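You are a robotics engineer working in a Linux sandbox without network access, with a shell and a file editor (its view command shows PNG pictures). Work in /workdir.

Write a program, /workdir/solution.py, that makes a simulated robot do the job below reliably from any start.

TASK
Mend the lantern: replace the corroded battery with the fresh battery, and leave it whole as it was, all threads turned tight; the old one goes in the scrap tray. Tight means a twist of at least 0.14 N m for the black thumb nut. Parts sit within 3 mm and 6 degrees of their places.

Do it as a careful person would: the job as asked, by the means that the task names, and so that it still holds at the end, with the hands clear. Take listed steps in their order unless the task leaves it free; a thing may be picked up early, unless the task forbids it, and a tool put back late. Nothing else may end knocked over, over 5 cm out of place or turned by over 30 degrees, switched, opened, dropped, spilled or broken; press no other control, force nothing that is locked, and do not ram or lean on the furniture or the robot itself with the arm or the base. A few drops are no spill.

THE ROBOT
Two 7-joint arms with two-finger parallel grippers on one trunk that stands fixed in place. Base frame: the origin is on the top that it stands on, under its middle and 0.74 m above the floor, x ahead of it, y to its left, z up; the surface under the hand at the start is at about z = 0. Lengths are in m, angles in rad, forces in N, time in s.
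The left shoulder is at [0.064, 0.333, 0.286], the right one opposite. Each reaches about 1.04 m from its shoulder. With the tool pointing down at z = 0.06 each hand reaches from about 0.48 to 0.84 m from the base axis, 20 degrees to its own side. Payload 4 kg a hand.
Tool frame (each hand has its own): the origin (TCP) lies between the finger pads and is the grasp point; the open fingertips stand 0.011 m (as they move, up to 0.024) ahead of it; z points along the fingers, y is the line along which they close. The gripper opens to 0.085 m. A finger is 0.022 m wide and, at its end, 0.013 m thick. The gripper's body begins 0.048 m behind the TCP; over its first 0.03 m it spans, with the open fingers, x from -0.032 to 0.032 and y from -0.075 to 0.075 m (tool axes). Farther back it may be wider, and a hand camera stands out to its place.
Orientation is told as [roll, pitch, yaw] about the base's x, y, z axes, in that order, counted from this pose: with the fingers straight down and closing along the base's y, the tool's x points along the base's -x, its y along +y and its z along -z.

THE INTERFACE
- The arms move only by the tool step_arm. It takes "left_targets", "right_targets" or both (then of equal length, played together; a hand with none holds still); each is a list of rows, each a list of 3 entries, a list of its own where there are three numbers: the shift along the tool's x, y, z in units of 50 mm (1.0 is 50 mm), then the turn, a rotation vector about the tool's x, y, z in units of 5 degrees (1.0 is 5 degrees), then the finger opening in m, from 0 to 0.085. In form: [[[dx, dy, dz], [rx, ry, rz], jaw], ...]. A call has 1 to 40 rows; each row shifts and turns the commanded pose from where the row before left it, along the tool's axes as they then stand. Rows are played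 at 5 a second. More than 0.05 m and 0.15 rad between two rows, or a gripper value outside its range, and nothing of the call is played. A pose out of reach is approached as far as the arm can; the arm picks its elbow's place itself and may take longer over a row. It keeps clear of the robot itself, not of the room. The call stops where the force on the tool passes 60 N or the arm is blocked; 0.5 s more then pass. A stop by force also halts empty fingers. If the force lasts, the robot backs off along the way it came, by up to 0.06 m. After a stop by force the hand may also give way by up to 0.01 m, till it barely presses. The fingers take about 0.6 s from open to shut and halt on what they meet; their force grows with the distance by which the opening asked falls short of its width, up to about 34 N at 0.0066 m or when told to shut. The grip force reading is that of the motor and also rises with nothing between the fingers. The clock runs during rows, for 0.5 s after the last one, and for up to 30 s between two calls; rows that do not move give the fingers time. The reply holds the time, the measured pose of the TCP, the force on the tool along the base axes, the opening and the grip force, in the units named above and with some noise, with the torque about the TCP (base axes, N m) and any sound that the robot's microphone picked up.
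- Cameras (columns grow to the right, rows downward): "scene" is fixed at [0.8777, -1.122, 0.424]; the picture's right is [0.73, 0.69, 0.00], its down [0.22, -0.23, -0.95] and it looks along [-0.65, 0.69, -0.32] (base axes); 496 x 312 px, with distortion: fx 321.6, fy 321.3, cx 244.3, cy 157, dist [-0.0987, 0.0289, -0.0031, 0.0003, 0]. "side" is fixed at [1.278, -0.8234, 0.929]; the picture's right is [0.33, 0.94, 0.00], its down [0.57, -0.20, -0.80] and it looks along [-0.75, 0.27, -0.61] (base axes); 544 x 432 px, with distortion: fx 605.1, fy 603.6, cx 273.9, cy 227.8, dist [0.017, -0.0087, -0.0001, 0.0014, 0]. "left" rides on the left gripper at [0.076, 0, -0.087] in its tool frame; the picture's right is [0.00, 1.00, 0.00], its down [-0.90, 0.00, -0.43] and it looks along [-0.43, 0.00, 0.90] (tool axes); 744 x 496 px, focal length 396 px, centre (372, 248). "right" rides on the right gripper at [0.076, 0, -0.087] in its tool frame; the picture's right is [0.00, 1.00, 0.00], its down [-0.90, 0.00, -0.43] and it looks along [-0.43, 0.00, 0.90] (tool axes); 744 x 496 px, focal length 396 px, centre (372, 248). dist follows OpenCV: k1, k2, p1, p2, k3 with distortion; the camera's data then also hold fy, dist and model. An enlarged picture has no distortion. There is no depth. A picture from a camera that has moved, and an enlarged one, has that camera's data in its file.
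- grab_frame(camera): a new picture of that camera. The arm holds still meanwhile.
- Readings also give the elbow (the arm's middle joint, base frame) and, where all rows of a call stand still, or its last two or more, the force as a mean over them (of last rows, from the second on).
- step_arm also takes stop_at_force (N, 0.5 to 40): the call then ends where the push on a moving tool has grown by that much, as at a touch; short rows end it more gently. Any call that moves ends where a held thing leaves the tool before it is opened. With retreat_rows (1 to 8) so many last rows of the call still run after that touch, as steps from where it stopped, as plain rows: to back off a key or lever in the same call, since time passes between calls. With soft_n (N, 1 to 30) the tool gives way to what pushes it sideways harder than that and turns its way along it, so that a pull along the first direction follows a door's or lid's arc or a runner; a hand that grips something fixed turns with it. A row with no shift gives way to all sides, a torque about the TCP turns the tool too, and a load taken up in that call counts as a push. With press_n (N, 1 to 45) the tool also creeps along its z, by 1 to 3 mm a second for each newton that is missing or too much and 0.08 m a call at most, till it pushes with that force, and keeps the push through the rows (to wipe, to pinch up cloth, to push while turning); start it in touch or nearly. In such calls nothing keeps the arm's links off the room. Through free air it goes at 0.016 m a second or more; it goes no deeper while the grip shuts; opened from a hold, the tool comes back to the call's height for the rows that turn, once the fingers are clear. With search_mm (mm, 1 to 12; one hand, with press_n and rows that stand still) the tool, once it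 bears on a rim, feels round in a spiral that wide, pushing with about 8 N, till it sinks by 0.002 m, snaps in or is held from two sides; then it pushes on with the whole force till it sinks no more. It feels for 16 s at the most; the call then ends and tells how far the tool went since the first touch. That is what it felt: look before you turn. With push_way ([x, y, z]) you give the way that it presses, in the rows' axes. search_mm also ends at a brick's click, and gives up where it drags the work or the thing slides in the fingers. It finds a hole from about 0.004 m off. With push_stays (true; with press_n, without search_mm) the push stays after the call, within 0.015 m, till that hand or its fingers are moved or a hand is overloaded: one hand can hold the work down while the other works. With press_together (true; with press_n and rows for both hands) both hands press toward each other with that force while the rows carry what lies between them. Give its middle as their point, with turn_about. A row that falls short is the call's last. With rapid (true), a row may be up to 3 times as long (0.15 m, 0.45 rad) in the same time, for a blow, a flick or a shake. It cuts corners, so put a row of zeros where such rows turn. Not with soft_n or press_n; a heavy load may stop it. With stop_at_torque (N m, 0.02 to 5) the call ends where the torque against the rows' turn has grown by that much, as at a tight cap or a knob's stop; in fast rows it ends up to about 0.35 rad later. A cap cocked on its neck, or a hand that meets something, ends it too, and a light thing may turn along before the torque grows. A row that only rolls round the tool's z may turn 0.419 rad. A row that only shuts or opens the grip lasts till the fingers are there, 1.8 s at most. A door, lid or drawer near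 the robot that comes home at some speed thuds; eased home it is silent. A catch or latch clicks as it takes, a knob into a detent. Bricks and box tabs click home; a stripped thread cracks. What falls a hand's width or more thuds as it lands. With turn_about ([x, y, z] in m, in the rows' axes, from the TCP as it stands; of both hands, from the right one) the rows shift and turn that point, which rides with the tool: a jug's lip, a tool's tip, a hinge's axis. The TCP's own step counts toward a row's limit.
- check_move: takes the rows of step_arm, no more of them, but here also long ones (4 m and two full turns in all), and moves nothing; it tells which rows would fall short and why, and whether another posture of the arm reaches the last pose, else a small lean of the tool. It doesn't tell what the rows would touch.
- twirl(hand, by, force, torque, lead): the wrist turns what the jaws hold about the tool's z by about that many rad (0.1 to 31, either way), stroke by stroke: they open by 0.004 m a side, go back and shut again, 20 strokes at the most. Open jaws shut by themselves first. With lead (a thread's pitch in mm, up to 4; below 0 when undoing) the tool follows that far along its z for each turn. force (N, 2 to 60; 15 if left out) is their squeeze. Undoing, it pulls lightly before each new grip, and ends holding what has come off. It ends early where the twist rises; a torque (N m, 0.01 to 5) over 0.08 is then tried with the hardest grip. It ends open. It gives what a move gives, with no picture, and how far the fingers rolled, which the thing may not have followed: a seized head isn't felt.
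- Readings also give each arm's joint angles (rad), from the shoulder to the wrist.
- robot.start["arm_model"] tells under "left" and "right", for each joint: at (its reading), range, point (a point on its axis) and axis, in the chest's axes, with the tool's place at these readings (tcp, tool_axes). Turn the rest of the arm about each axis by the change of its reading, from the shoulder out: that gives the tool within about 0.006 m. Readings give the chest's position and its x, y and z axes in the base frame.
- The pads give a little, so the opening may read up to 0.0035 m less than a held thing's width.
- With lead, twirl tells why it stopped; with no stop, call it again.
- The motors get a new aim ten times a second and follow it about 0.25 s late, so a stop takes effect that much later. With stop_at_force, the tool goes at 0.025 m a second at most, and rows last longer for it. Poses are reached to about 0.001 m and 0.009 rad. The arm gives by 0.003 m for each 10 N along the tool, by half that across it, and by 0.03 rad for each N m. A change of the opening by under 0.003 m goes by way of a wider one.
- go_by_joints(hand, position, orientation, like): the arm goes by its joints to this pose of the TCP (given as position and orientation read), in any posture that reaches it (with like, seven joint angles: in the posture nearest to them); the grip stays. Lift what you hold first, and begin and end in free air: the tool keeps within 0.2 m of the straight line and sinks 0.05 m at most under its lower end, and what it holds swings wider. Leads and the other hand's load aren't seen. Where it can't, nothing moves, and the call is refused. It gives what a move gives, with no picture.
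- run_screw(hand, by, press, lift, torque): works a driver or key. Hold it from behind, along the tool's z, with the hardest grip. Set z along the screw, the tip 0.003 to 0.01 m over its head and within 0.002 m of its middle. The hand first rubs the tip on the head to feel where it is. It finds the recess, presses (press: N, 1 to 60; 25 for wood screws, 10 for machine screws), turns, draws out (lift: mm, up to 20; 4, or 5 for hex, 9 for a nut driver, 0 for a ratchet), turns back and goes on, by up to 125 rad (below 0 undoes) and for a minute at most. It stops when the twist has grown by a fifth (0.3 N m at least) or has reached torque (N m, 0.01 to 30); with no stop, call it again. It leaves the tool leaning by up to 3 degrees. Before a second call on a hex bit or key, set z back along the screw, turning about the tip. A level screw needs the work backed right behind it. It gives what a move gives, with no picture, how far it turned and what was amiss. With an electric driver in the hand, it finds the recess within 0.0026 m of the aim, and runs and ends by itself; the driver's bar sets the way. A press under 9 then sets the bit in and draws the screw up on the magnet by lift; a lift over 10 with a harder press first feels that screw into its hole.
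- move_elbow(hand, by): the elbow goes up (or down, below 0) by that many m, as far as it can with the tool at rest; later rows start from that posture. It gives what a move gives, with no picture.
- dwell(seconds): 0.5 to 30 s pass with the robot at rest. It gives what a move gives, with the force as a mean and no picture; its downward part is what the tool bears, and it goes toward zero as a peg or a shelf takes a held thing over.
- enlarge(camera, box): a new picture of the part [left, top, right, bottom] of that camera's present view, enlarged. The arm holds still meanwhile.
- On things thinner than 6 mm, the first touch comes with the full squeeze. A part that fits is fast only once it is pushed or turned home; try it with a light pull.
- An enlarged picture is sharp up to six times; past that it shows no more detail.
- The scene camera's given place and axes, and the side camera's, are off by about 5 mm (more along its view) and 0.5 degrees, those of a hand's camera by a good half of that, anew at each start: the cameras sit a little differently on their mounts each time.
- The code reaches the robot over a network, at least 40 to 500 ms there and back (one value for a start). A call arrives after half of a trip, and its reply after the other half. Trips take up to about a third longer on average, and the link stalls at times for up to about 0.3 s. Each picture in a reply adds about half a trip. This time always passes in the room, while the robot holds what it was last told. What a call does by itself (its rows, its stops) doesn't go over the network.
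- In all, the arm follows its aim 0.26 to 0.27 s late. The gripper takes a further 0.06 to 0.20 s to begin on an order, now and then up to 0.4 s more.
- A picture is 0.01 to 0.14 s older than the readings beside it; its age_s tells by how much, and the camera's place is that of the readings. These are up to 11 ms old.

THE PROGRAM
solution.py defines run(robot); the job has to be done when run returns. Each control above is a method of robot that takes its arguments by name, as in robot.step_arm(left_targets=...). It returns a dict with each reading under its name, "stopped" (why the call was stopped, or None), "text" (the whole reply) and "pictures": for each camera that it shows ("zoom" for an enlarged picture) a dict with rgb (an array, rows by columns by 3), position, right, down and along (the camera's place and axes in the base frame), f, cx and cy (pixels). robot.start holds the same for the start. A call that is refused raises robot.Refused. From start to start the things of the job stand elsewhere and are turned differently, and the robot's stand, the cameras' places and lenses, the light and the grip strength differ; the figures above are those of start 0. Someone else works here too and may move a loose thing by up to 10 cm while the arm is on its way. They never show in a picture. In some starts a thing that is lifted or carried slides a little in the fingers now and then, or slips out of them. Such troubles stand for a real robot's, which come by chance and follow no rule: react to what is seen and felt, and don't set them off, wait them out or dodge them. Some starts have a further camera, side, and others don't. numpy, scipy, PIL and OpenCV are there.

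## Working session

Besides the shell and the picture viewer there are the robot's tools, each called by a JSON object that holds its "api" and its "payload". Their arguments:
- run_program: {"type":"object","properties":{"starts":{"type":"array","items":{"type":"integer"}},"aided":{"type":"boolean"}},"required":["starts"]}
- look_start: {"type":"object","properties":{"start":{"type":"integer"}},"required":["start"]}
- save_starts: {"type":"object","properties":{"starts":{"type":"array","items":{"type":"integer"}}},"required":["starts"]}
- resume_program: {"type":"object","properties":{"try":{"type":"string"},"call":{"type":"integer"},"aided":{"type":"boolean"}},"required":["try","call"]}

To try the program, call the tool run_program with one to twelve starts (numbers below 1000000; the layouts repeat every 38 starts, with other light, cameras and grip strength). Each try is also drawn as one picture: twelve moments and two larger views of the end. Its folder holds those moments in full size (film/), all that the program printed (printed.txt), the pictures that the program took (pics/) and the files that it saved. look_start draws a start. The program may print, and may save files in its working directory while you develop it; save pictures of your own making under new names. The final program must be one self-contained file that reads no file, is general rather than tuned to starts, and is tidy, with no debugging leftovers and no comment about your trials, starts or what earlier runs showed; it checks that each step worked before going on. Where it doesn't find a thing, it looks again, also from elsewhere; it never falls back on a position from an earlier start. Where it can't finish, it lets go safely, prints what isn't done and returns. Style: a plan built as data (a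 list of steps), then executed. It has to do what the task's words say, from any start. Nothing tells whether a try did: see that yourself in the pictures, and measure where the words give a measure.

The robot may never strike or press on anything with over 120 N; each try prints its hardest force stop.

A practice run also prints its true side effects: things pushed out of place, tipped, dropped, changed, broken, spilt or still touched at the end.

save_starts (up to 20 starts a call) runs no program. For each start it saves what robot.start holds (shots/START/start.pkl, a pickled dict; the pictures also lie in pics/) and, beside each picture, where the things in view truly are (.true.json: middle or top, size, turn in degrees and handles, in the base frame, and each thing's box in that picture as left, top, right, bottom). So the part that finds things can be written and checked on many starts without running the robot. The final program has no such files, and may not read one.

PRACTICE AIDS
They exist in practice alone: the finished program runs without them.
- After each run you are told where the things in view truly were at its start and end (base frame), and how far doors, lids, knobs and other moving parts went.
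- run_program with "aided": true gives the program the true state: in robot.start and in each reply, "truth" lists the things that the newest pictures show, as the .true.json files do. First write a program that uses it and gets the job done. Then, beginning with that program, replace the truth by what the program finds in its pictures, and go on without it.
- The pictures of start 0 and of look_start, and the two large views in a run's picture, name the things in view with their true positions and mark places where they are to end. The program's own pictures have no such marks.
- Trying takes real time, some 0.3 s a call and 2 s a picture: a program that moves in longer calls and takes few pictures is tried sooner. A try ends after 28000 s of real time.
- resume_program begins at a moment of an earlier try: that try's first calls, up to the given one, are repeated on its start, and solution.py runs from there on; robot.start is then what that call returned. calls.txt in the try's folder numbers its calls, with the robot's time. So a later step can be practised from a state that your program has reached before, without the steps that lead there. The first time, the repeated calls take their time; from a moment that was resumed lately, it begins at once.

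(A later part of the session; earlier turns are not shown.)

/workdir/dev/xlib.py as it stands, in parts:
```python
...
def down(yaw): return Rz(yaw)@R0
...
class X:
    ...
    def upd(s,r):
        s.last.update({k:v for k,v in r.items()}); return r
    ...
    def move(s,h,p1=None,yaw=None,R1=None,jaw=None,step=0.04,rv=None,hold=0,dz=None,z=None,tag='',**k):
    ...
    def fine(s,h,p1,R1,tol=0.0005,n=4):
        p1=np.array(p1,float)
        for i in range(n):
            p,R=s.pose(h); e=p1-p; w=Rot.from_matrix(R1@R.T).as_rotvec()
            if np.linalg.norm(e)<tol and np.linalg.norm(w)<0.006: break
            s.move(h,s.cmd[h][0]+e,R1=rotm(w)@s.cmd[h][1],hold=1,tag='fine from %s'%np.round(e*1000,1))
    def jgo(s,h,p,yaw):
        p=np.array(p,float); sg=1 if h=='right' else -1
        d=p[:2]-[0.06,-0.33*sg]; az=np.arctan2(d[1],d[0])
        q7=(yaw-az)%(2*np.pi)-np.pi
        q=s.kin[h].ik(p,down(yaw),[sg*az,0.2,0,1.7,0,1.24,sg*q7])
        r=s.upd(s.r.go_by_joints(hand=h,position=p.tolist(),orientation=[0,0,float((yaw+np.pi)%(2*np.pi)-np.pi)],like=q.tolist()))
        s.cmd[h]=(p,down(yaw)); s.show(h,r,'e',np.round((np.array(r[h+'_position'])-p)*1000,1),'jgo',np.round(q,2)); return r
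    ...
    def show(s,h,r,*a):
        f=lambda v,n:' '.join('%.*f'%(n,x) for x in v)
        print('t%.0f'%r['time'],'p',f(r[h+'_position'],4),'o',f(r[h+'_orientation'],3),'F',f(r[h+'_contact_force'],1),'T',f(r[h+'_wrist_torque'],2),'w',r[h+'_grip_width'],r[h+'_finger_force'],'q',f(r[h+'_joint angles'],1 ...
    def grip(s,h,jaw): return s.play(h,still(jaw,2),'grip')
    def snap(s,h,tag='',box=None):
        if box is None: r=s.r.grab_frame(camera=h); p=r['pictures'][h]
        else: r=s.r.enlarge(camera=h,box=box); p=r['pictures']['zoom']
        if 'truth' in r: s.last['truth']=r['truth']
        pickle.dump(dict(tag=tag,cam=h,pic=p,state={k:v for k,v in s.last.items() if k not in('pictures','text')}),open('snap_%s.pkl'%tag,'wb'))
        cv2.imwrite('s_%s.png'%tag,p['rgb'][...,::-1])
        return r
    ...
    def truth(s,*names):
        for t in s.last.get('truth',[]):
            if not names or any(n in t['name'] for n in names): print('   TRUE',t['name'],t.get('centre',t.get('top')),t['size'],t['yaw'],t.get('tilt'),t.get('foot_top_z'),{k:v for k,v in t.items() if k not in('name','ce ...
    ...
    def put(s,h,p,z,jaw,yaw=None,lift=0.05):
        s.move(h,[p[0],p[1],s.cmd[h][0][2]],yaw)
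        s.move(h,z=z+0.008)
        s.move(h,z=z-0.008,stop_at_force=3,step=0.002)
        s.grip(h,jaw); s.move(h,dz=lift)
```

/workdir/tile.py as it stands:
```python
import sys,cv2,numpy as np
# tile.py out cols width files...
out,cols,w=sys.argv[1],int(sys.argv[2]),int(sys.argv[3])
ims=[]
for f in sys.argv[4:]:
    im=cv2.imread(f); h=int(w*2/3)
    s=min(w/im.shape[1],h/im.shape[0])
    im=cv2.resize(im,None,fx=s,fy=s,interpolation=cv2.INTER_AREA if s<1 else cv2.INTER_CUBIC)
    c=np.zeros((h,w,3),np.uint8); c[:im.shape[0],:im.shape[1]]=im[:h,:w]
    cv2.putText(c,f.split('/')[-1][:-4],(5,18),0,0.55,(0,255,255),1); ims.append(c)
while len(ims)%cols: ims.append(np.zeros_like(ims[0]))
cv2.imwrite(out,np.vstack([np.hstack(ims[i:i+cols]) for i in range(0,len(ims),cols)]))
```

View /workdir/start0/pics/000_scene.png

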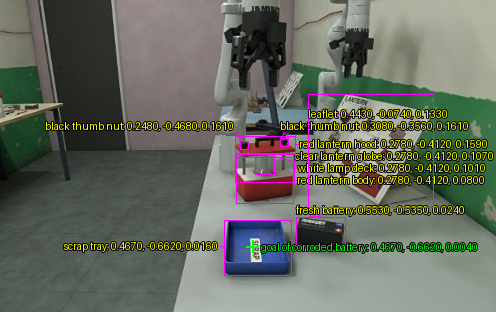

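View /workdir/pics/lay.png

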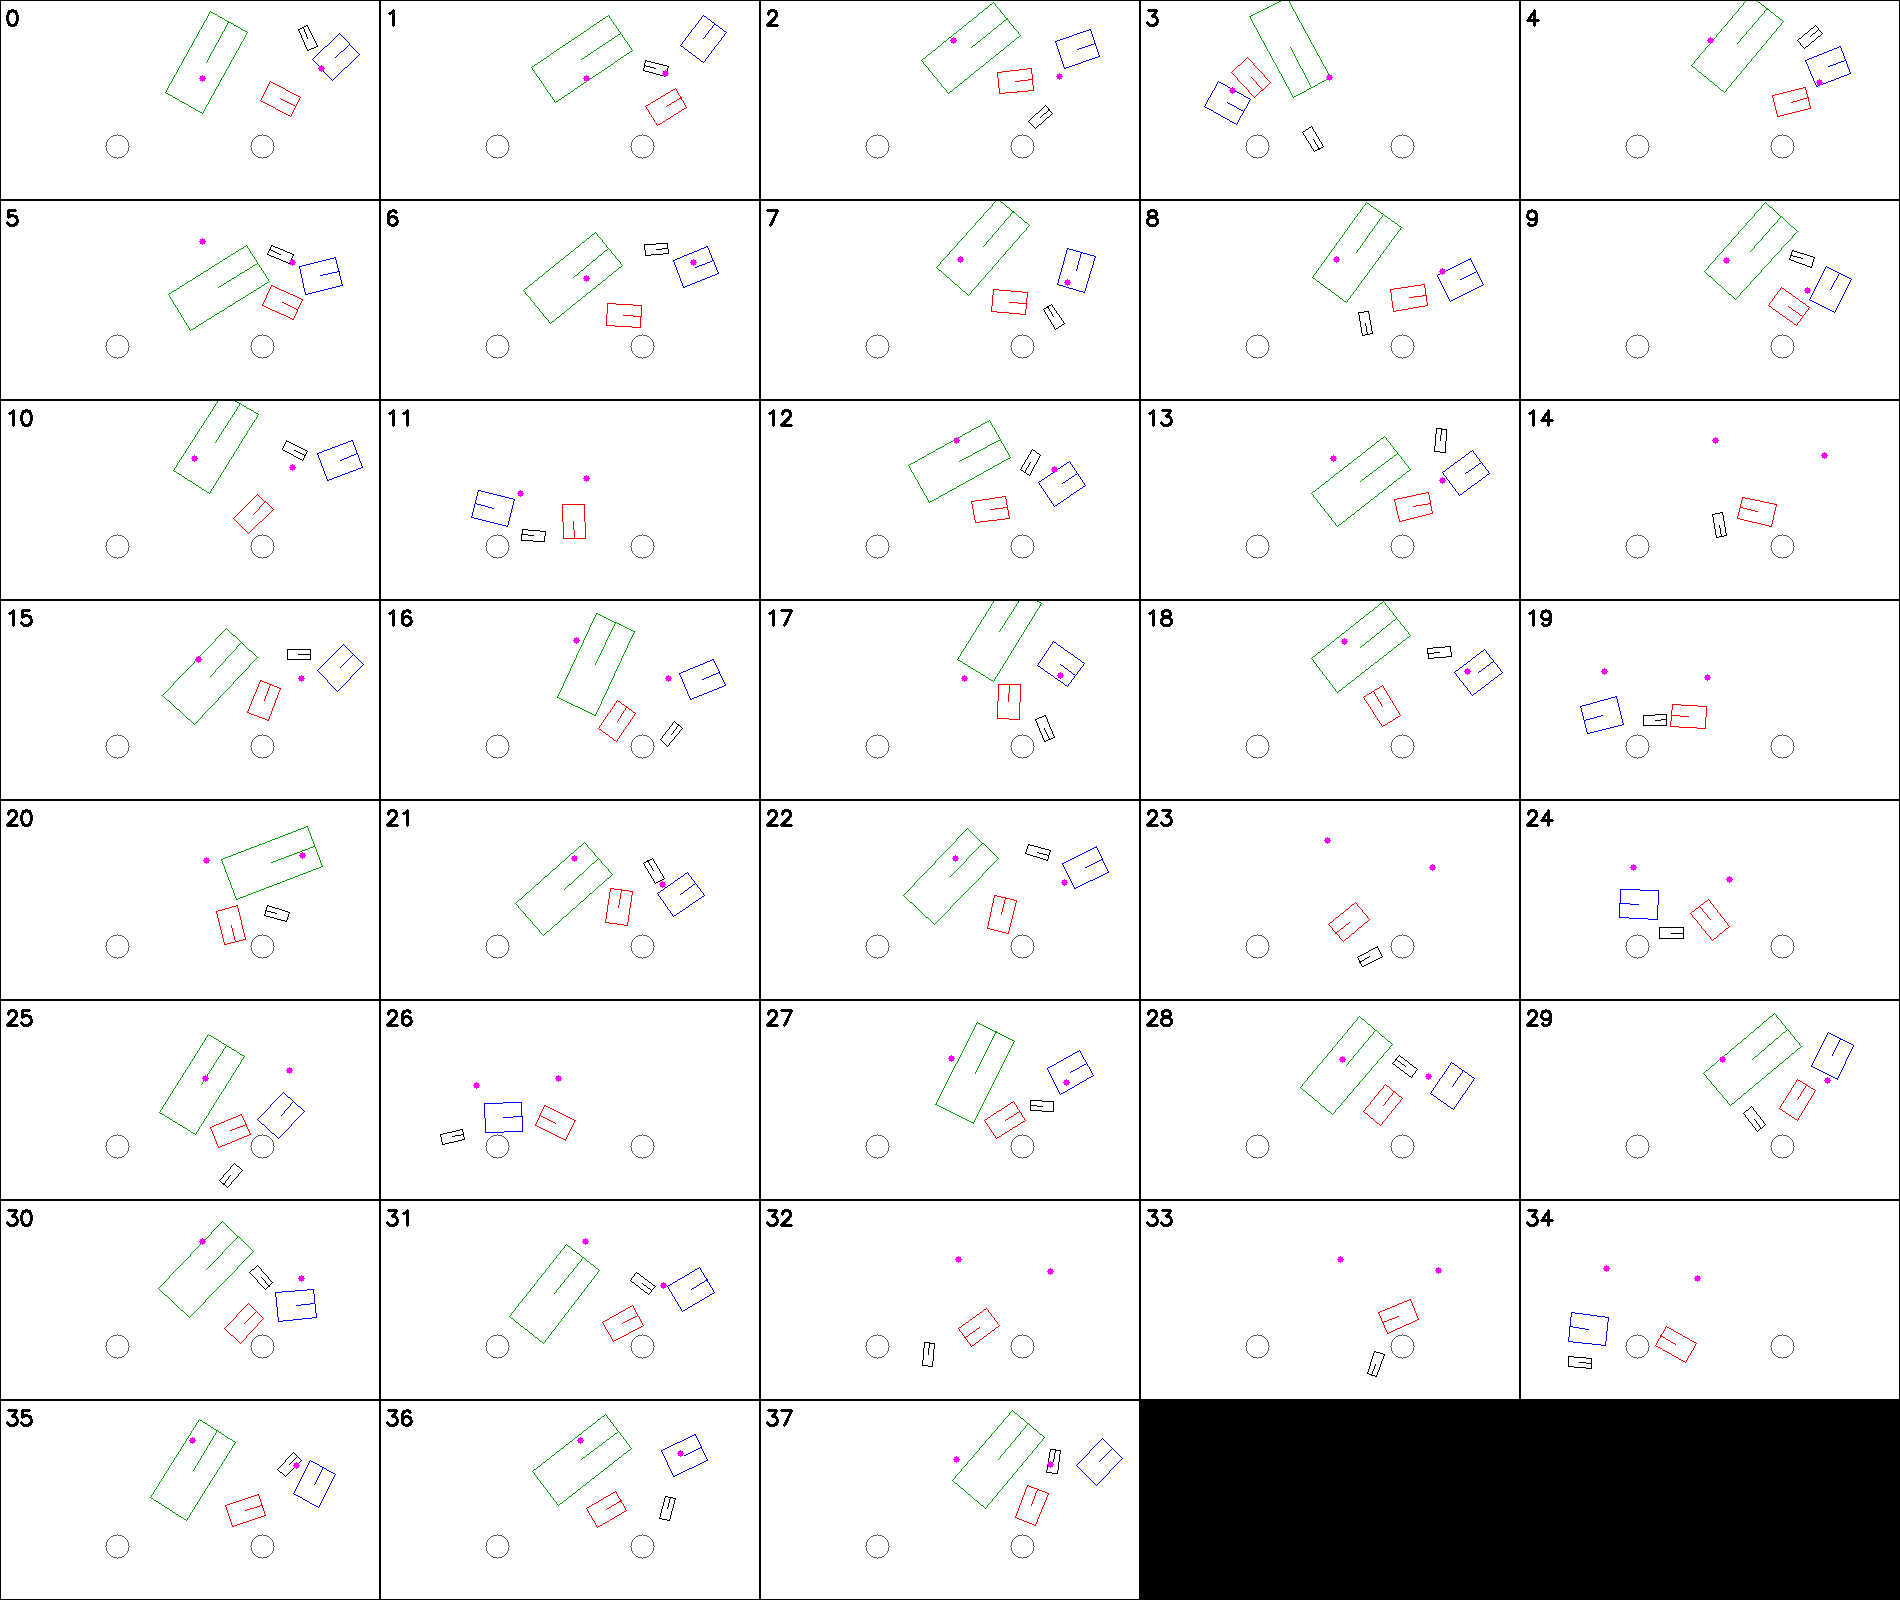

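```bash
cd /workdir; ls runs/009_start0; python tile.py pics/t.png 2 744 runs/009_start0/s_in0.png runs/009_start0/s_inz0.png runs/009_start0/s_inz1.png runs/009_start0/s_inz2.png
```

```text
calls.txt
film
film.png
log.jsonl
pics
printed.txt
s_deck0.png
s_deck_c.png
s_deck_s.png
s_deckpark.png
s_deckup.png
s_deckup_c.png
s_globe0.png
s_globe1.png
s_globe_c.png
s_globe_s.png
s_globepark.png
s_globeup.png
s_hoodpark.png
s_hoodup.png
s_hoodup_c.png
s_hoodup_s.png
s_in0.png
s_in1.png
s_in2.png
s_in_c.png
s_in_s.png
s_inz0.png
s_inz1.png
s_inz2.png
s_nonuts.png
s_nonutz.png
snap_deck0.pkl
snap_deck_c.pkl
snap_deck_s.pkl
snap_deckpark.pkl
snap_deckup.pkl
snap_deckup_c.pkl
snap_globe0.pkl
snap_globe1.pkl
snap_globe_c.pkl
snap_globe_s.pkl
snap_globepark.pkl
snap_globeup.pkl
snap_hoodpark.pkl
snap_hoodup.pkl
snap_hoodup_c.pkl
snap_hoodup_s.pkl
snap_in0.pkl
snap_in1.pkl
snap_in2.pkl
snap_in_c.pkl
snap_in_s.pkl
snap_inz0.pkl
snap_inz1.pkl
snap_inz2.pkl
snap_nonuts.pkl
snap_nonutz.pkl
solution.py
```

View /workdir/pics/t.png

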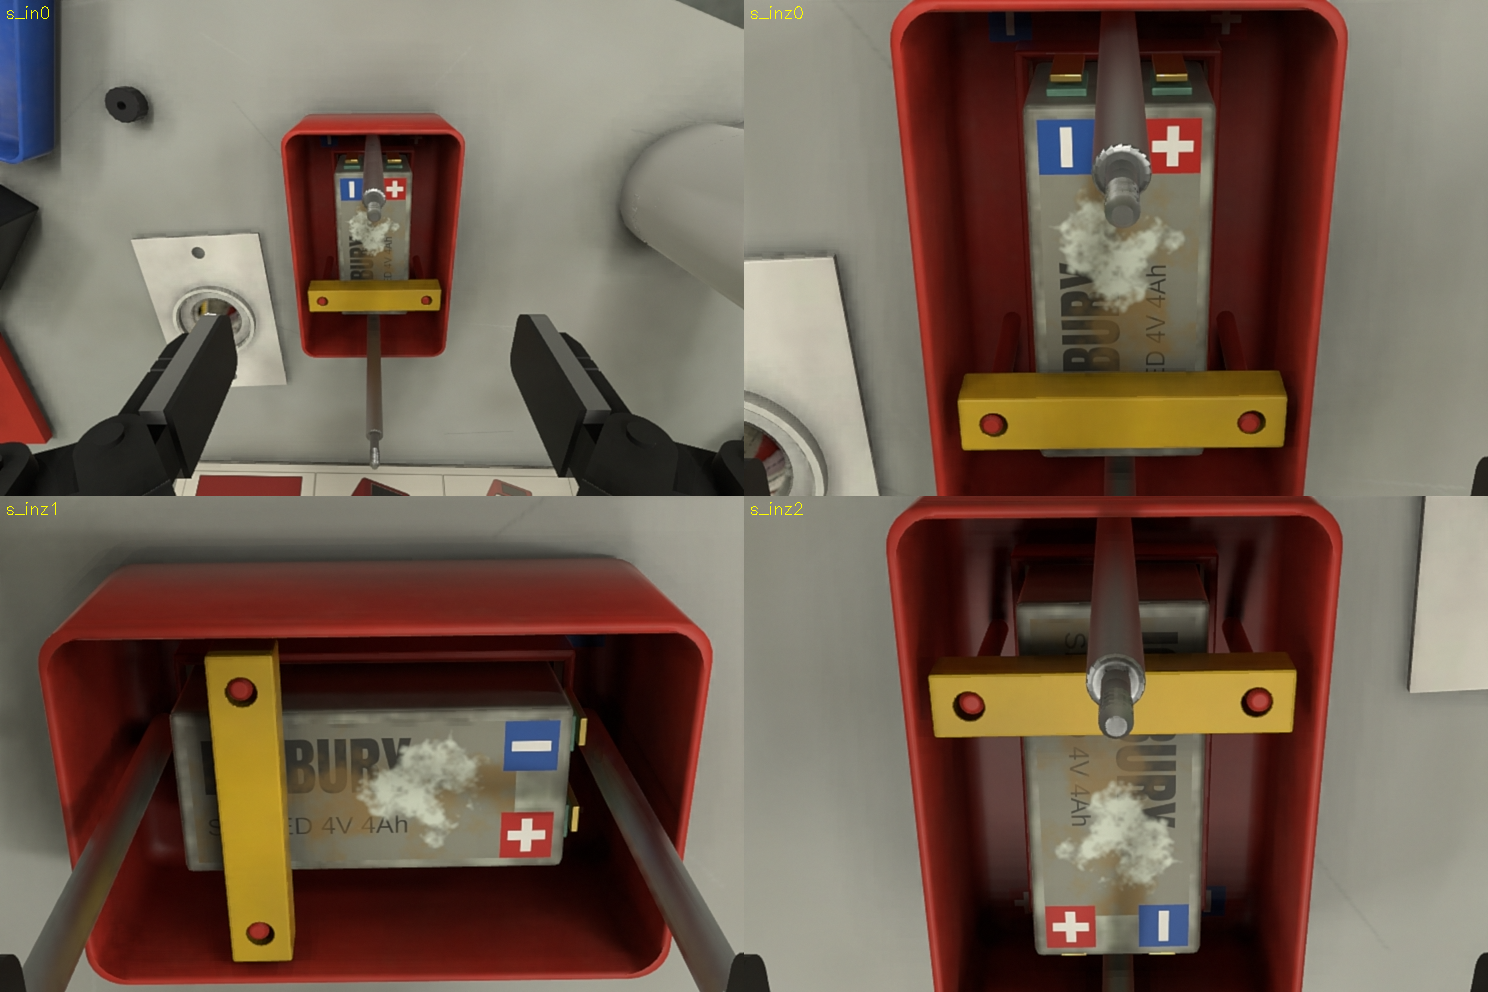

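```bash
cd /workdir; cat > dev/x7.py <<'EOF'
def weigh(x,h,tag):
    r=x.upd(x.r.dwell(seconds=2)); x.show(h,r,tag)
def run(robot):
    x=X(robot); h='right'; x.jaw[h]=0.024
    L=np.array([0.276,-0.412,0]); a=np.radians(-117); ex=np.array([np.cos(a),np.sin(a),0]); ey=np.array([-np.sin(a),np.cos(a),0]); ez=np.array([0,0,1.])
    x.move(h,z=0.25)
    Y=a+np.pi/2   # tool x = -ey
    B=L-0.031*ex+0.028*ey
    x.jgo(h,B+0.25*ez,Y); x.snap(h,'bar0'); x.truth('bar','body','corr')
    x.move(h,z=0.19); x.fine(h,B+0.19*ez,down(Y),n=2)
    x.move(h,z=0.079,step=0.005,stop_at_force=3); x.fine(h,B+0.079*ez,down(Y),n=2); x.snap(h,'bar1')
    x.grip(h,0.0); x.move(h,dz=0.03,step=0.005,stop_at_force=10); weigh(x,h,'bar'); x.snap(h,'bar2'); x.truth('bar','body')
    x.move(h,z=0.24,step=0.01,stop_at_force=5)
    x.put(h,[0.2,-0.62],0.079-0.052,0.03); x.snap(h,'bar3'); x.truth('bar'); x.move(h,z=0.25,jaw=0.055)
    Y=a+np.pi
    x.jgo(h,L+0.25*ez,Y); x.move(h,z=0.19); x.fine(h,L+0.19*ez,down(Y),n=2); x.snap(h,'bat0')
    x.move(h,z=0.075,step=0.01,stop_at_force=3); x.snap(h,'bat1'); x.snap('scene','bat1c',[225,110,305,210]); x.snap('side','bat1s',[235,165,385,285])
    x.move(h,z=0.048,step=0.002,stop_at_force=3); x.snap(h,'bat2');x.snap('scene','bat2c',[225,110,305,210]); x.snap('side','bat2s',[235,165,385,285]); x.truth('body','corr')
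EOF
cat dev/xlib.py dev/x7.py > solution.py
```

```text
(no output)
```

{"api": "resume_program", "payload": {"try": "009_start0", "call": 157, "aided": true}}

```text
start 0: the program ran to its end; ended at 441 s after 35 calls; force stops 0; side effects: ln bar on the floor; ln body is still touched; picture: runs/011_start0/film.png
truly, at the start (base frame, m): red lantern body middle [0.278, -0.412, 0.08], turned -118.0 degrees; fresh battery middle [0.553, -0.535, 0.024], turned 24.0 degrees; white lamp deck middle [0.278, -0.412, 0.101], turned -118.0 degrees; clear lantern globe middle [0.278, -0.412, 0.107], turned -118.0 degrees; red lantern hood middle [0.278, -0.412, 0.159], turned -118.0 degrees; black thumb nut middle [0.308, -0.356, 0.161], turned -118.0 degrees; black thumb nut middle [0.248, -0.468, 0.161], turned -118.0 degrees; scrap top [0.467, -0.662, 0.004], turned -46.0 degrees; leaflet middle [0.443, -0.074, 0.133], turned -29.0 degrees; scrap tray middle [0.467, -0.662, 0.016], turned -46.0 degrees
truly, at the end (base frame, m): red lantern body middle [0.276, -0.413, 0.08], turned -117.0 degrees; fresh battery middle [0.553, -0.535, 0.024], turned 24.0 degrees; white lamp deck middle [0.438, -0.392, 0.033], turned -117.0 degrees; clear lantern globe middle [0.638, -0.62, 0.035], turned -117.0 degrees; red lantern hood middle [0.68, -0.443, 0.022], turned -117.0 degrees; black thumb nut middle [0.38, -0.559, 0.009], turned -156.0 degrees; black thumb nut middle [0.29, -0.64, 0.009], turned -132.0 degrees; corroded battery middle [0.276, -0.413, 0.028], turned -117.0 degrees; scrap top [0.467, -0.662, 0.004], turned -46.0 degrees; leaflet middle [0.443, -0.074, 0.133], turned -29.0 degrees; scrap tray middle [0.467, -0.662, 0.016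], turned -46.0 degrees
0.6202 0.2399 o -0.005 -0.003 -0.471 F 0.1 1.0 -0.2 T 0.02 0.03 0.00 w 0.0161 34.0 q 0.9 -0.6 1.5 2.0 0.6 1.3 3.1 e [ 1.3 -0.2 -0.1] 
t407 p 0.1991 -0.6165 0.0375 o -0.002 -0.005 -0.470 F 0.5 0.2 0.7 T 0.00 0.01 -0.05 w 0.0161 33.7 q 1.2 -1.0 1.9 2.3 1.3 1.0 2.5 e [-0.9  3.5  2.5] 
t410 p 0.1990 -0.6197 0.0261 o 0.000 -0.003 -0.471 F -0.6 -0.1 0.4 T 0.01 0.00 -0.02 w 0.0161 33.6 q 1.2 -1.0 1.9 2.3 1.3 1.0 2.5 e [-1.   0.3  7.1]  stopped in row 8 (right hand): the force on the tool changed by as much as was asked; the commanded pose now lies on the row's line, as far along as the tool got
t411 p 0.1990 -0.6197 0.0260 o 0.000 -0.005 -0.471 F 0.2 -0.5 -0.1 T -0.02 -0.01 0.01 w 0.0304 0.0 q 1.2 -1.0 1.9 2.3 1.3 1.0 2.5 e [ 0.   0.  -0.1] grip heard: thud, thud
t412 p 0.1987 -0.6200 0.0755 o -0.001 -0.005 -0.471 F 0.2 -0.2 0.2 T 0.00 -0.01 0.01 w 0.0304 0.0 q 1.1 -0.9 1.8 2.3 1.2 1.0 2.6 e [-0.3 -0.3 -0.6] 
   TRUE yellow hold-down bar [0.271, -0.559, -0.732] [0.016, 0.086, 0.014] 22.0 90 [-0.74, -0.724] 
t414 p 0.1955 -0.6187 0.2505 o 0.000 -0.007 -0.471 F 0.5 0.6 0.1 T 0.00 -0.02 -0.01 w 0.0554 0.1 q 0.9 -0.8 1.3 2.0 0.8 1.5 2.8 e [-3.5  1.   0.5] 
t428 p 0.2760 -0.4125 0.2506 o -0.004 0.002 1.103 F -0.2 0.3 0.2 T 0.03 0.01 -0.02 w 0.0554 0.0 q -0.3 -0.1 0.1 2.2 0.0 1.1 -1.7 e [ 0.  -0.5  0.6] jgo [-0.37 -0.11  0.    2.16  0.    1.09 -1.67]
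t429 p 0.2759 -0.4116 0.1919 o -0.002 0.002 1.103 F 0.4 0.7 0.3 T 0.00 -0.03 -0.03 w 0.0554 0.0 q -0.3 -0.0 0.1 2.3 0.0 0.9 -1.7 e [-0.1  0.4  1.9] 
t430 p 0.2766 -0.4123 0.1898 o 0.005 -0.002 1.094 F 0.3 -0.4 0.3 T 0.00 -0.02 0.00 w 0.0554 0.0 q -0.3 -0.0 0.1 2.3 -0.0 0.9 -1.7 e [0.5 0.1 1.7] fine from [ 0.1 -0.4 -1.9]
t432 p 0.2757 -0.4129 0.1890 o -0.003 0.002 1.103 F 0.2 0.2 0.3 T 0.01 -0.01 -0.02 w 0.0554 0.0 q -0.3 -0.0 0.1 2.3 0.0 0.8 -1.7 e [ 0.2 -0.8  0.7] fine from [-0.6  0.3  0.2]
t437 p 0.2764 -0.4124 0.0754 o -0.003 0.002 1.103 F 0.2 -0.4 0.6 T 0.01 0.00 -0.01 w 0.0554 0.0 q -0.4 0.3 0.0 2.5 0.0 0.3 -1.7 e [ 0.9 -0.3  0.4] 
t440 p 0.2765 -0.4126 0.0667 o -0.003 0.003 1.103 F -0.4 0.1 0.1 T 0.00 0.01 -0.01 w 0.0554 0.0 q -0.4 0.4 0.0 2.5 0.0 0.3 -1.7 e [ 1.  -0.5 18.7]  stopped in row 7 (right hand): the force on the tool changed by as much as was asked; the commanded pose now lies on the row's line, as far along as the tool got
   TRUE red lantern body [0.276, -0.413, 0.08] [0.156, 0.1, 0.159] -117.0 0 [0.0, 0.159] 
   TRUE corroded battery [0.276, -0.413, 0.028] [0.105, 0.047, 0.047] -117.0 0 [0.005, 0.052]
```

```bash
cd /workdir; head -c 3200 runs/011_start0/printed.txt; R=runs/011_start0; python tile.py pics/t.png 3 620 $R/s_bar1.png $R/s_bar2.png $R/s_bat1.png $R/s_bat2.png $R/s_bat2c.png $R/s_bat2s.png; cat $R/calls.txt | tail -40 | cut -c1-150
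```

```text
t372 p 0.2925 -0.3770 0.2506 o 0.005 0.000 -2.042 F -0.4 0.1 0.2 T -0.03 -0.02 0.01 w 0.0237 0.1 q -0.2 -0.1 -0.0 2.2 0.0 1.1 1.3 e [-1.1  1.9  0.6] 
t377 p 0.3149 -0.3964 0.2499 o 0.003 0.002 -0.471 F -0.1 -0.1 -0.9 T -0.01 -0.04 0.03 w 0.0237 0.0 q -0.1 -0.0 0.1 2.1 0.0 1.1 2.9 e [-0.1  0.7 -0.1] jgo [-0.26 -0.03  0.    2.09  0.    1.08  2.93]
   TRUE red lantern body [0.277, -0.413, 0.08] [0.156, 0.1, 0.159] -117.0 0 [0.0, 0.159] 
   TRUE yellow hold-down bar [0.29, -0.384, 0.059] [0.016, 0.086, 0.014] -116.0 0 [0.052, 0.066] 
   TRUE corroded battery [0.276, -0.412, 0.029] [0.105, 0.047, 0.047] -116.0 0 [0.005, 0.052] 
t379 p 0.3132 -0.3979 0.1904 o 0.003 0.003 -0.471 F 0.0 1.2 0.2 T 0.01 -0.01 0.00 w 0.0237 0.1 q -0.1 0.1 0.1 2.2 -0.0 0.9 3.0 e [-1.8 -0.8  0.4] 
t380 p 0.3163 -0.3962 0.1896 o 0.000 -0.005 -0.471 F -0.1 -0.6 -1.3 T 0.01 -0.02 0.01 w 0.0237 0.0 q -0.1 0.1 0.1 2.2 -0.0 0.8 2.9 e [-0.5  0.1  0. ] fine from [ 1.8  0.8 -0.4]
t381 p 0.3154 -0.3968 0.1900 o -0.006 0.005 -0.471 F 0.4 -0.8 0.8 T 0.00 0.01 0.03 w 0.0237 0.1 q -0.1 0.1 0.1 2.2 -0.0 0.9 2.9 e [-0.2  0.4  0. ] fine from [-1.3 -0.9  0.4]
t386 p 0.3156 -0.3979 0.0806 o -0.006 0.005 -0.471 F -0.1 0.6 -0.4 T -0.04 0.00 -0.01 w 0.0237 0.0 q -0.4 0.4 -0.2 2.4 0.2 0.4 2.8 e [ 0.  -0.7  1.6] 
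t387 p 0.3143 -0.3964 0.0789 o 0.004 0.002 -0.471 F 0.1 -0.5 0.2 T 0.01 0.00 -0.01 w 0.0237 0.1 q -0.4 0.4 -0.2 2.4 0.2 0.4 2.8 e [-0.7 -0.   1.5] fine from [-0.6  0.8 -1.6]
t388 p 0.3157 -0.3981 0.0779 o 0.000 -0.007 -0.471 F 0.5 0.6 -0.1 T 0.02 -0.01 -0.02 w 0.0237 0.1 q -0.4 0.4 -0.2 2.4 0.2 0.4 2.8 e [-0.  -1.   0.4] fine from [ 0.7 -0.7  0.1]
t390 p 0.3157 -0.3980 0.0780 o 0.000 -0.007 -0.471 F 0.4 0.9 0.4 T 0.00 0.01 0.01 w 0.0161 33.9 q -0.4 0.4 -0.2 2.4 0.2 0.4 2.8 e [-0.  -0.9  0.5] grip
t392 p 0.3158 -0.3979 0.1071 o 0.000 -0.007 -0.471 F 0.0 0.6 0.1 T -0.02 0.02 0.00 w 0.0161 33.8 q -0.4 0.3 -0.2 2.4 0.1 0.5 2.8 e [ 0.1 -0.8 -0.4] 
t395 p 0.3157 -0.3978 0.1070 o 0.000 -0.007 -0.471 F -0.1 -0.5 -0.4 T 0.01 -0.03 0.02 w 0.0161 33.5 q -0.4 0.3 -0.2 2.4 0.1 0.5 2.8 bar
   TRUE red lantern body [0.276, -0.413, 0.08] [0.156, 0.1, 0.159] -117.0 0 [0.0, 0.159] 
   TRUE yellow hold-down bar [0.29, -0.384, 0.088] [0.016, 0.086, 0.014] -117.0 0 [0.081, 0.095] 
t401 p 0.3145 -0.3974 0.2418 o 0.000 -0.007 -0.471 F 0.0 -0.2 -0.3 T -0.02 -0.01 -0.03 w 0.0161 34.0 q -0.5 -0.0 -0.2 2.1 -0.0 1.0 2.9 e [-1.2 -0.3  1.8] 
t405 p 0.2013 -0.6202 0.2399 o -0.005 -0.003 -0.471 F 0.1 1.0 -0.2 T 0.02 0.03 0.00 w 0.0161 34.0 q 0.9 -0.6 1.5 2.0 0.6 1.3 3.1 e [ 1.3 -0.2 -0.1] 
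t407 p 0.1991 -0.6165 0.0375 o -0.002 -0.005 -0.470 F 0.5 0.2 0.7 T 0.00 0.01 -0.05 w 0.0161 33.7 q 1.2 -1.0 1.9 2.3 1.3 1.0 2.5 e [-0.9  3.5  2.5] 
t410 p 0.1990 -0.6197 0.0261 o 0.000 -0.003 -0.471 F -0.6 -0.1 0.4 T 0.01 0.00 -0.02 w 0.0161 33.6 q 1.2 -1.0 1.9 2.3 1.3 1.0 2.5 e [-1.   0.3  7.1]  stopped in row 8 (right hand): the force on the tool changed by as much as was asked; the commanded pose now lies on the row's line, as far along as the tool got
t411 p 0.1990 -0.6197 0.0260 o 0.000 -0.005 -0.471 F 0.2 -0.5 -0.1 T -0.02 -0.01 0.01 w 0.0304 0.0 q 1.2 -1.0 1.9 2.3 1.3 1.0 2.5 e [ 0.   0.  -0.1] grip heard: thud, thud
t412 p 0153 369.1 s go_by_joints
154 369.2 s grab_frame
155 369.6 s enlarge
156 369.9 s enlarge
157 370.2 s enlarge
158 371.5 s step_arm
159 377.1 s go_by_joints
160 377.3 s grab_frame
161 378.6 s step_arm
162 379.7 s step_arm
163 380.9 s step_arm
164 386.2 s step_arm
165 387.3 s step_arm
166 388.5 s step_arm
167 388.7 s grab_frame
168 390.2 s step_arm
169 392.1 s step_arm
170 394.8 s dwell
171 395.0 s grab_frame
172 401.2 s step_arm
173 405.3 s step_arm
174 407.4 s step_arm
175 409.6 s step_arm
176 411.1 s step_arm
177 412.3 s step_arm
178 412.5 s grab_frame
179 414.4 s step_arm
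180 428.1 s go_by_joints
181 429.3 s step_arm
182 430.4 s step_arm
183 431.5 s step_arm
184 431.7 s grab_frame
185 437.2 s step_arm
186 437.4 s grab_frame
187 437.8 s enlarge
188 438.1 s enlarge
189 440.4 s step_arm
190 440.6 s grab_frame
191 440.9 s enlarge
192 441.2 s enlarge
```

View /workdir/pics/t.png

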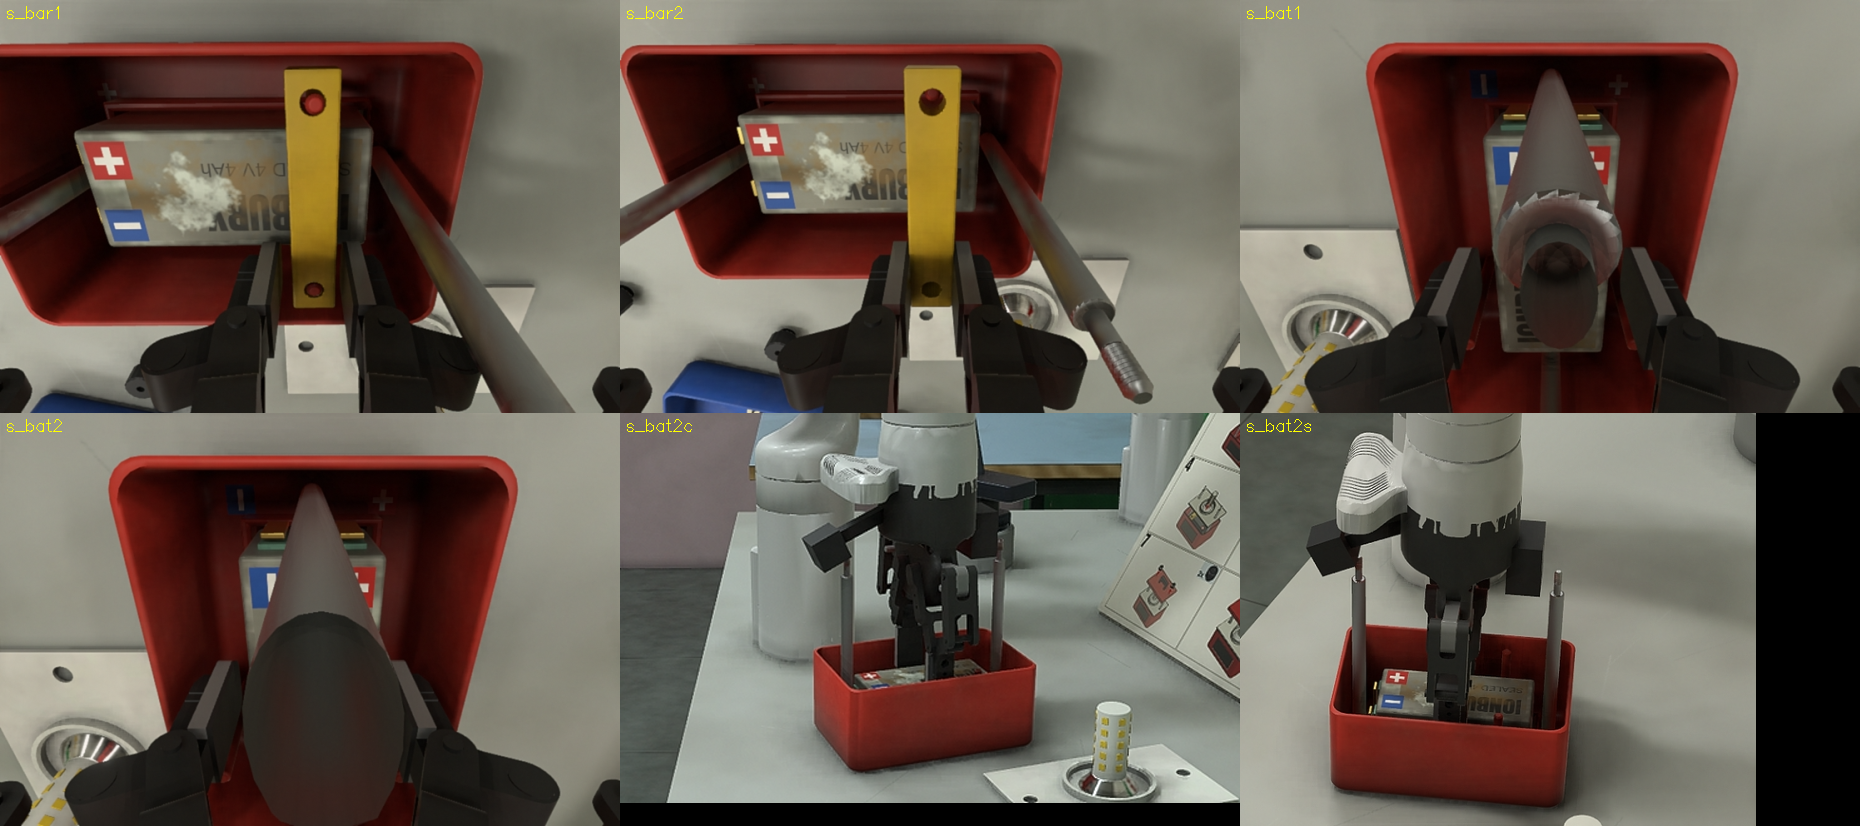

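```bash
cd /workdir; cat > dev/x7.py <<'EOF'
def weigh(x,h,tag):
    r=x.upd(x.r.dwell(seconds=2)); x.show(h,r,tag)
def run(robot):
    x=X(robot); h='right'; x.jaw[h]=0.0
    L=np.array([0.2762,-0.4125,0]); a=np.radians(-117); ex=np.array([np.cos(a),np.sin(a),0]); ey=np.array([-np.sin(a),np.cos(a),0]); ez=np.array([0,0,1.])
    x.jgo(h,[0.24,-0.1,0.33],0.9) if 0 else None
    Y=np.radians(45)
    x.jgo(h,[0.58,-0.8,0.24],Y)
    x.put(h,[0.58,-0.8],0.078-0.052,0.03); x.snap(h,'bar3'); x.truth('bar'); x.move(h,z=0.25,jaw=0.055)
    Y=a+np.pi; G=L+0.011*ex
    x.jgo(h,G+0.25*ez,Y); x.move(h,z=0.19); x.fine(h,G+0.19*ez,down(Y),n=1)
    x.move(h,z=0.075,step=0.01,stop_at_force=3)
    x.move(h,z=0.046,step=0.002,stop_at_force=3); x.snap(h,'bat2');x.snap('side','bat2s',[235,165,385,285]); x.truth('body','corr')
    x.move(h,z=0.057); x.grip(h,0); x.move(h,dz=0.02,step=0.002,stop_at_force=20); weigh(x,h,'bat'); x.snap(h,'bat3'); x.truth('body','corr')
    x.move(h,z=0.24,step=0.01,stop_at_force=8); weigh(x,h,'bat'); x.snap(h,'bat4'); x.truth('body','corr')
    Y=np.radians(-46+180)
    x.jgo(h,[0.467+0.008,-0.662-0.008,0.24],Y); x.put(h,[0.467+0.008,-0.662-0.008],0.056,0.07,lift=0.15); x.snap(h,'bat5'); x.truth('corr','fresh')
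    b=np.radians(24); F=np.array([0.553,-0.535,0])+0.011*np.array([np.cos(b),np.sin(b),0]); Y=b+np.pi
    x.jgo(h,F+0.2*ez,Y); x.snap(h,'fr0'); x.move(h,z=0.052,step=0.02); x.fine(h,F+0.052*ez,down(Y),n=1); x.grip(h,0); x.move(h,z=0.26); weigh(x,h,'fresh'); x.snap(h,'fr1'); x.truth('fresh')
    Y=a+np.pi
    x.jgo(h,G+0.26*ez,Y); x.snap(h,'fr2'); x.move(h,z=0.225,step=0.01); x.fine(h,G+0.225*ez,down(Y),n=2); x.snap(h,'fr3'); x.truth('fresh','body')
    x.move(h,z=0.11,step=0.01,stop_at_force=4); x.fine(h,G+0.11*ez,down(Y),n=2); x.snap(h,'fr4'); x.truth('fresh','body')
    for i in range(14):
        r=x.move(h,dz=-0.004,step=0.002,stop_at_force=12,hold=2)
        if r['stopped']: break
    x.snap(h,'fr5'); x.truth('fresh','body')
    x.grip(h,0.055); x.move(h,z=0.2,step=0.01,stop_at_force=5); x.snap(h,'fr6'); x.truth('fresh','body')
EOF
cat dev/xlib.py dev/x7.py > solution.py
```

```text
(no output)
```

{"api": "resume_program", "payload": {"try": "011_start0", "call": 172, "aided": true}}

```text
start 0: the program crashed; ended at 401 s after 1 calls; force stops 0; side effects: ln bar is still touched; picture: runs/012_start0/film.png
truly, at the start (base frame, m): red lantern body middle [0.278, -0.412, 0.08], turned -118.0 degrees; fresh battery middle [0.553, -0.535, 0.024], turned 24.0 degrees; white lamp deck middle [0.278, -0.412, 0.101], turned -118.0 degrees; clear lantern globe middle [0.278, -0.412, 0.107], turned -118.0 degrees; red lantern hood middle [0.278, -0.412, 0.159], turned -118.0 degrees; black thumb nut middle [0.308, -0.356, 0.161], turned -118.0 degrees; black thumb nut middle [0.248, -0.468, 0.161], turned -118.0 degrees; scrap top [0.467, -0.662, 0.004], turned -46.0 degrees; leaflet middle [0.443, -0.074, 0.133], turned -29.0 degrees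; scrap tray middle [0.467, -0.662, 0.016], turned -46.0 degrees
truly, at the end (base frame, m): red lantern body middle [0.276, -0.413, 0.08], turned -117.0 degrees; fresh battery middle [0.553, -0.535, 0.024], turned 24.0 degrees; yellow hold-down bar middle [0.289, -0.384, 0.222], turned -117.0 degrees; white lamp deck middle [0.438, -0.392, 0.033], turned -117.0 degrees; clear lantern globe middle [0.638, -0.62, 0.035], turned -117.0 degrees; red lantern hood middle [0.68, -0.443, 0.022], turned -117.0 degrees; black thumb nut middle [0.38, -0.559, 0.009], turned -156.0 degrees; black thumb nut middle [0.29, -0.64, 0.009], turned -132.0 degrees; corroded battery middle [0.276, -0.413, 0.029], turned -117.0 degrees; scrap top [0.467, -0.662, 0.004], turned -46.0 degrees; leaflet middle [0.443, -0.074, 0.133], turned -29.0 degrees; scrap tray middle [0.467, -0.662, 0.016], turned -46.0 degrees
Traceback (most recent call last):
  File "solution.py", line 125, in run
    x.jgo(h,[0.58,-0.8,0.24],Y)
    ~~~~~^^^^^^^^^^^^^^^^^^^^^^
  File "solution.py", line 90, in jgo
    r=s.upd(s.r.go_by_joints(hand=h,position=p.tolist(),orientation=[0,0,float((yaw+np.pi)%(2*np.pi)-np.pi)],like=q.tolist()))
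            ~~~~~~~~~~~~~~~~^^^^^^^^^^^^^^^^^^^^^^^^^^^^^^^^^^^^^^^^^^^^^^^^^^^^^^^^^^^^^^^^^^^^^^^^^^^^^^^^^^^^^^^^^^^^^^^^^
  File "solution.py", line 30, in f
    t0=time.time(); r=getattr(s._r,n)(**k)
                      ~~~~~~~~~~~~~~~^^^^^
Refused: it found no way there; nothing moved
```

```bash
cd /workdir; sed -i 's/\[0.58,-0.8,0.24\]/[0.36,-0.68,0.24]/; s/\[0.58,-0.8\]/[0.36,-0.68]/; s/Y=np.radians(45)/Y=np.radians(135)/' dev/x7.py; sed -i 's/x.jgo(h,\[0.36,-0.68,0.24\],Y)/x.jgo(h,[0.33,-0.6,0.24],Y)/; s/x.put(h,\[0.36,-0.68\]/x.put(h,[0.33,-0.6]/' dev/x7.py; cat dev/xlib.py dev/x7.py > solution.py
```

```text
(no output)
```

{"api": "resume_program", "payload": {"try": "011_start0", "call": 172, "aided": true}}

```text
start 0: the program ran to its end; ended at 543 s after 66 calls; force stops 0; side effects: ln body is still touched; ln body does not stay where it was left; picture: runs/013_start0/film.png
truly, at the start (base frame, m): red lantern body middle [0.278, -0.412, 0.08], turned -118.0 degrees; fresh battery middle [0.553, -0.535, 0.024], turned 24.0 degrees; white lamp deck middle [0.278, -0.412, 0.101], turned -118.0 degrees; clear lantern globe middle [0.278, -0.412, 0.107], turned -118.0 degrees; red lantern hood middle [0.278, -0.412, 0.159], turned -118.0 degrees; black thumb nut middle [0.308, -0.356, 0.161], turned -118.0 degrees; black thumb nut middle [0.248, -0.468, 0.161], turned -118.0 degrees; scrap top [0.467, -0.662, 0.004], turned -46.0 degrees; leaflet middle [0.443, -0.074, 0.133], turned -29.0 degrees; scrap tray middle [0.467, -0.662, 0.016], turned -46.0 degrees
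truly, at the end (base frame, m): red lantern body middle [0.268, -0.41, 0.229], turned -118.0 degrees; fresh battery middle [0.577, -0.535, 0.024], turned 25.0 degrees; yellow hold-down bar middle [0.348, -0.617, 0.025], turned 45.0 degrees; white lamp deck middle [0.438, -0.392, 0.033], turned -117.0 degrees; clear lantern globe middle [0.638, -0.62, 0.035], turned -117.0 degrees; red lantern hood middle [0.681, -0.439, 0.022], turned -124.0 degrees; black thumb nut middle [0.38, -0.559, 0.009], turned -156.0 degrees; black thumb nut middle [0.29, -0.64, 0.009], turned -132.0 degrees; corroded battery middle [0.468, -0.662, 0.028], turned -46.0 degrees; scrap top [0.468, -0.663, 0.004], turned -46.0 degrees; leaflet middle [0.443, -0.074, 0.133], turned -29.0 degrees; scrap tray middle [0.468, -0.663, 0.016], turned -46.0 degrees
.4 0.2 0.0 2.5 -0.0 0.4 -1.6 e [-0.7 -0.1  1.7] 
t515 p 0.2721 -0.4229 0.0983 o 0.002 0.005 1.101 F -0.3 -0.8 -0.1 T -0.03 0.02 0.03 w 0.0318 17.1 q -0.4 0.2 0.0 2.5 -0.0 0.4 -1.6 e [-0.5 -0.1  1.9] 
t517 p 0.2723 -0.4230 0.0940 o 0.002 0.005 1.101 F 0.4 0.2 0.7 T 0.00 -0.01 0.05 w 0.0318 16.9 q -0.4 0.3 0.0 2.5 -0.0 0.4 -1.6 e [-0.3 -0.2  1.6] 
t518 p 0.2729 -0.4221 0.0894 o 0.002 0.005 1.101 F -0.4 -0.4 -0.3 T -0.04 0.00 -0.02 w 0.0318 17.4 q -0.4 0.3 0.0 2.5 -0.0 0.4 -1.6 e [0.3 0.7 1. ] 
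t520 p 0.2729 -0.4223 0.0859 o 0.002 0.005 1.101 F -1.1 0.0 0.4 T -0.03 0.02 0.00 w 0.0318 17.1 q -0.4 0.3 0.0 2.5 -0.0 0.4 -1.6 e [0.3 0.5 1.5] 
t522 p 0.2726 -0.4233 0.0820 o 0.002 0.005 1.101 F -0.2 0.9 0.6 T 0.05 -0.02 0.02 w 0.0318 17.4 q -0.4 0.3 0.0 2.5 -0.0 0.3 -1.6 e [-0.  -0.5  1.6] 
t524 p 0.2731 -0.4233 0.0782 o 0.002 0.005 1.101 F -0.6 -0.4 0.4 T 0.00 0.02 -0.02 w 0.0318 17.0 q -0.4 0.3 0.0 2.5 -0.0 0.3 -1.6 e [ 0.5 -0.5  1.8] 
t525 p 0.2728 -0.4227 0.0738 o 0.002 0.005 1.101 F 0.6 0.5 0.5 T 0.00 0.01 -0.02 w 0.0318 16.6 q -0.4 0.3 0.0 2.5 -0.0 0.3 -1.6 e [0.2 0.1 1.4] 
t527 p 0.2727 -0.4226 0.0703 o 0.002 0.005 1.101 F 0.4 -0.3 -0.2 T 0.01 0.02 -0.02 w 0.0318 17.4 q -0.4 0.3 0.0 2.5 -0.0 0.3 -1.6 e [0.1 0.2 1.9] 
t529 p 0.2733 -0.4229 0.0665 o 0.002 0.005 1.101 F 0.9 0.7 0.0 T 0.01 -0.02 -0.01 w 0.0318 17.9 q -0.4 0.4 0.0 2.5 -0.0 0.3 -1.6 e [ 0.7 -0.1  2.1] 
t530 p 0.2720 -0.4229 0.0632 o 0.002 0.005 1.101 F 0.1 -0.5 0.2 T 0.04 0.03 0.00 w 0.0318 17.1 q -0.4 0.4 0.0 2.5 -0.0 0.3 -1.6 e [-0.6 -0.1  2.8] 
t532 p 0.2731 -0.4235 0.0600 o -0.002 0.005 1.101 F 0.3 -2.1 4.1 T -0.03 -0.07 0.05 w 0.0318 16.8 q -0.4 0.4 0.0 2.5 -0.0 0.2 -1.6 e [ 0.5 -0.7  3.6] 
t534 p 0.2729 -0.4230 0.0575 o -0.007 0.006 1.099 F -1.1 -0.8 9.2 T -0.11 -0.18 0.04 w 0.0318 16.4 q -0.4 0.4 0.0 2.5 -0.0 0.2 -1.6 e [ 0.3 -0.2  5.1] 
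   TRUE red lantern body [0.275, -0.413, 0.08] [0.156, 0.1, 0.159] -117.0 0 [0.0, 0.159] 
   TRUE fresh battery [0.577, -0.535, 0.024] [0.105, 0.047, 0.047] 25.0 0 [0.0, 0.047] 
t536 p 0.2726 -0.4227 0.0568 o -0.009 0.005 1.102 F -0.9 -0.2 -2.2 T -0.06 -0.05 0.01 w 0.0545 0.0 q -0.4 0.4 0.0 2.5 -0.0 0.2 -1.6 e [-0.   0.1  4.4] grip
t543 p 0.2724 -0.4230 0.2020 o -0.001 0.004 1.101 F -0.2 -0.1 -2.5 T -0.03 -0.03 0.01 w 0.0545 0.1 q -0.3 -0.0 0.1 2.3 0.0 0.9 -1.6 e [-0.2 -0.2  2. ] 
   TRUE red lantern body [0.268, -0.41, 0.229] [0.156, 0.1, 0.159] -118.0 6 [0.145, 0.314] 
   TRUE fresh battery [0.577, -0.535, 0.024] [0.105, 0.047, 0.047] 25.0 0 [0.0, 0.047]
```

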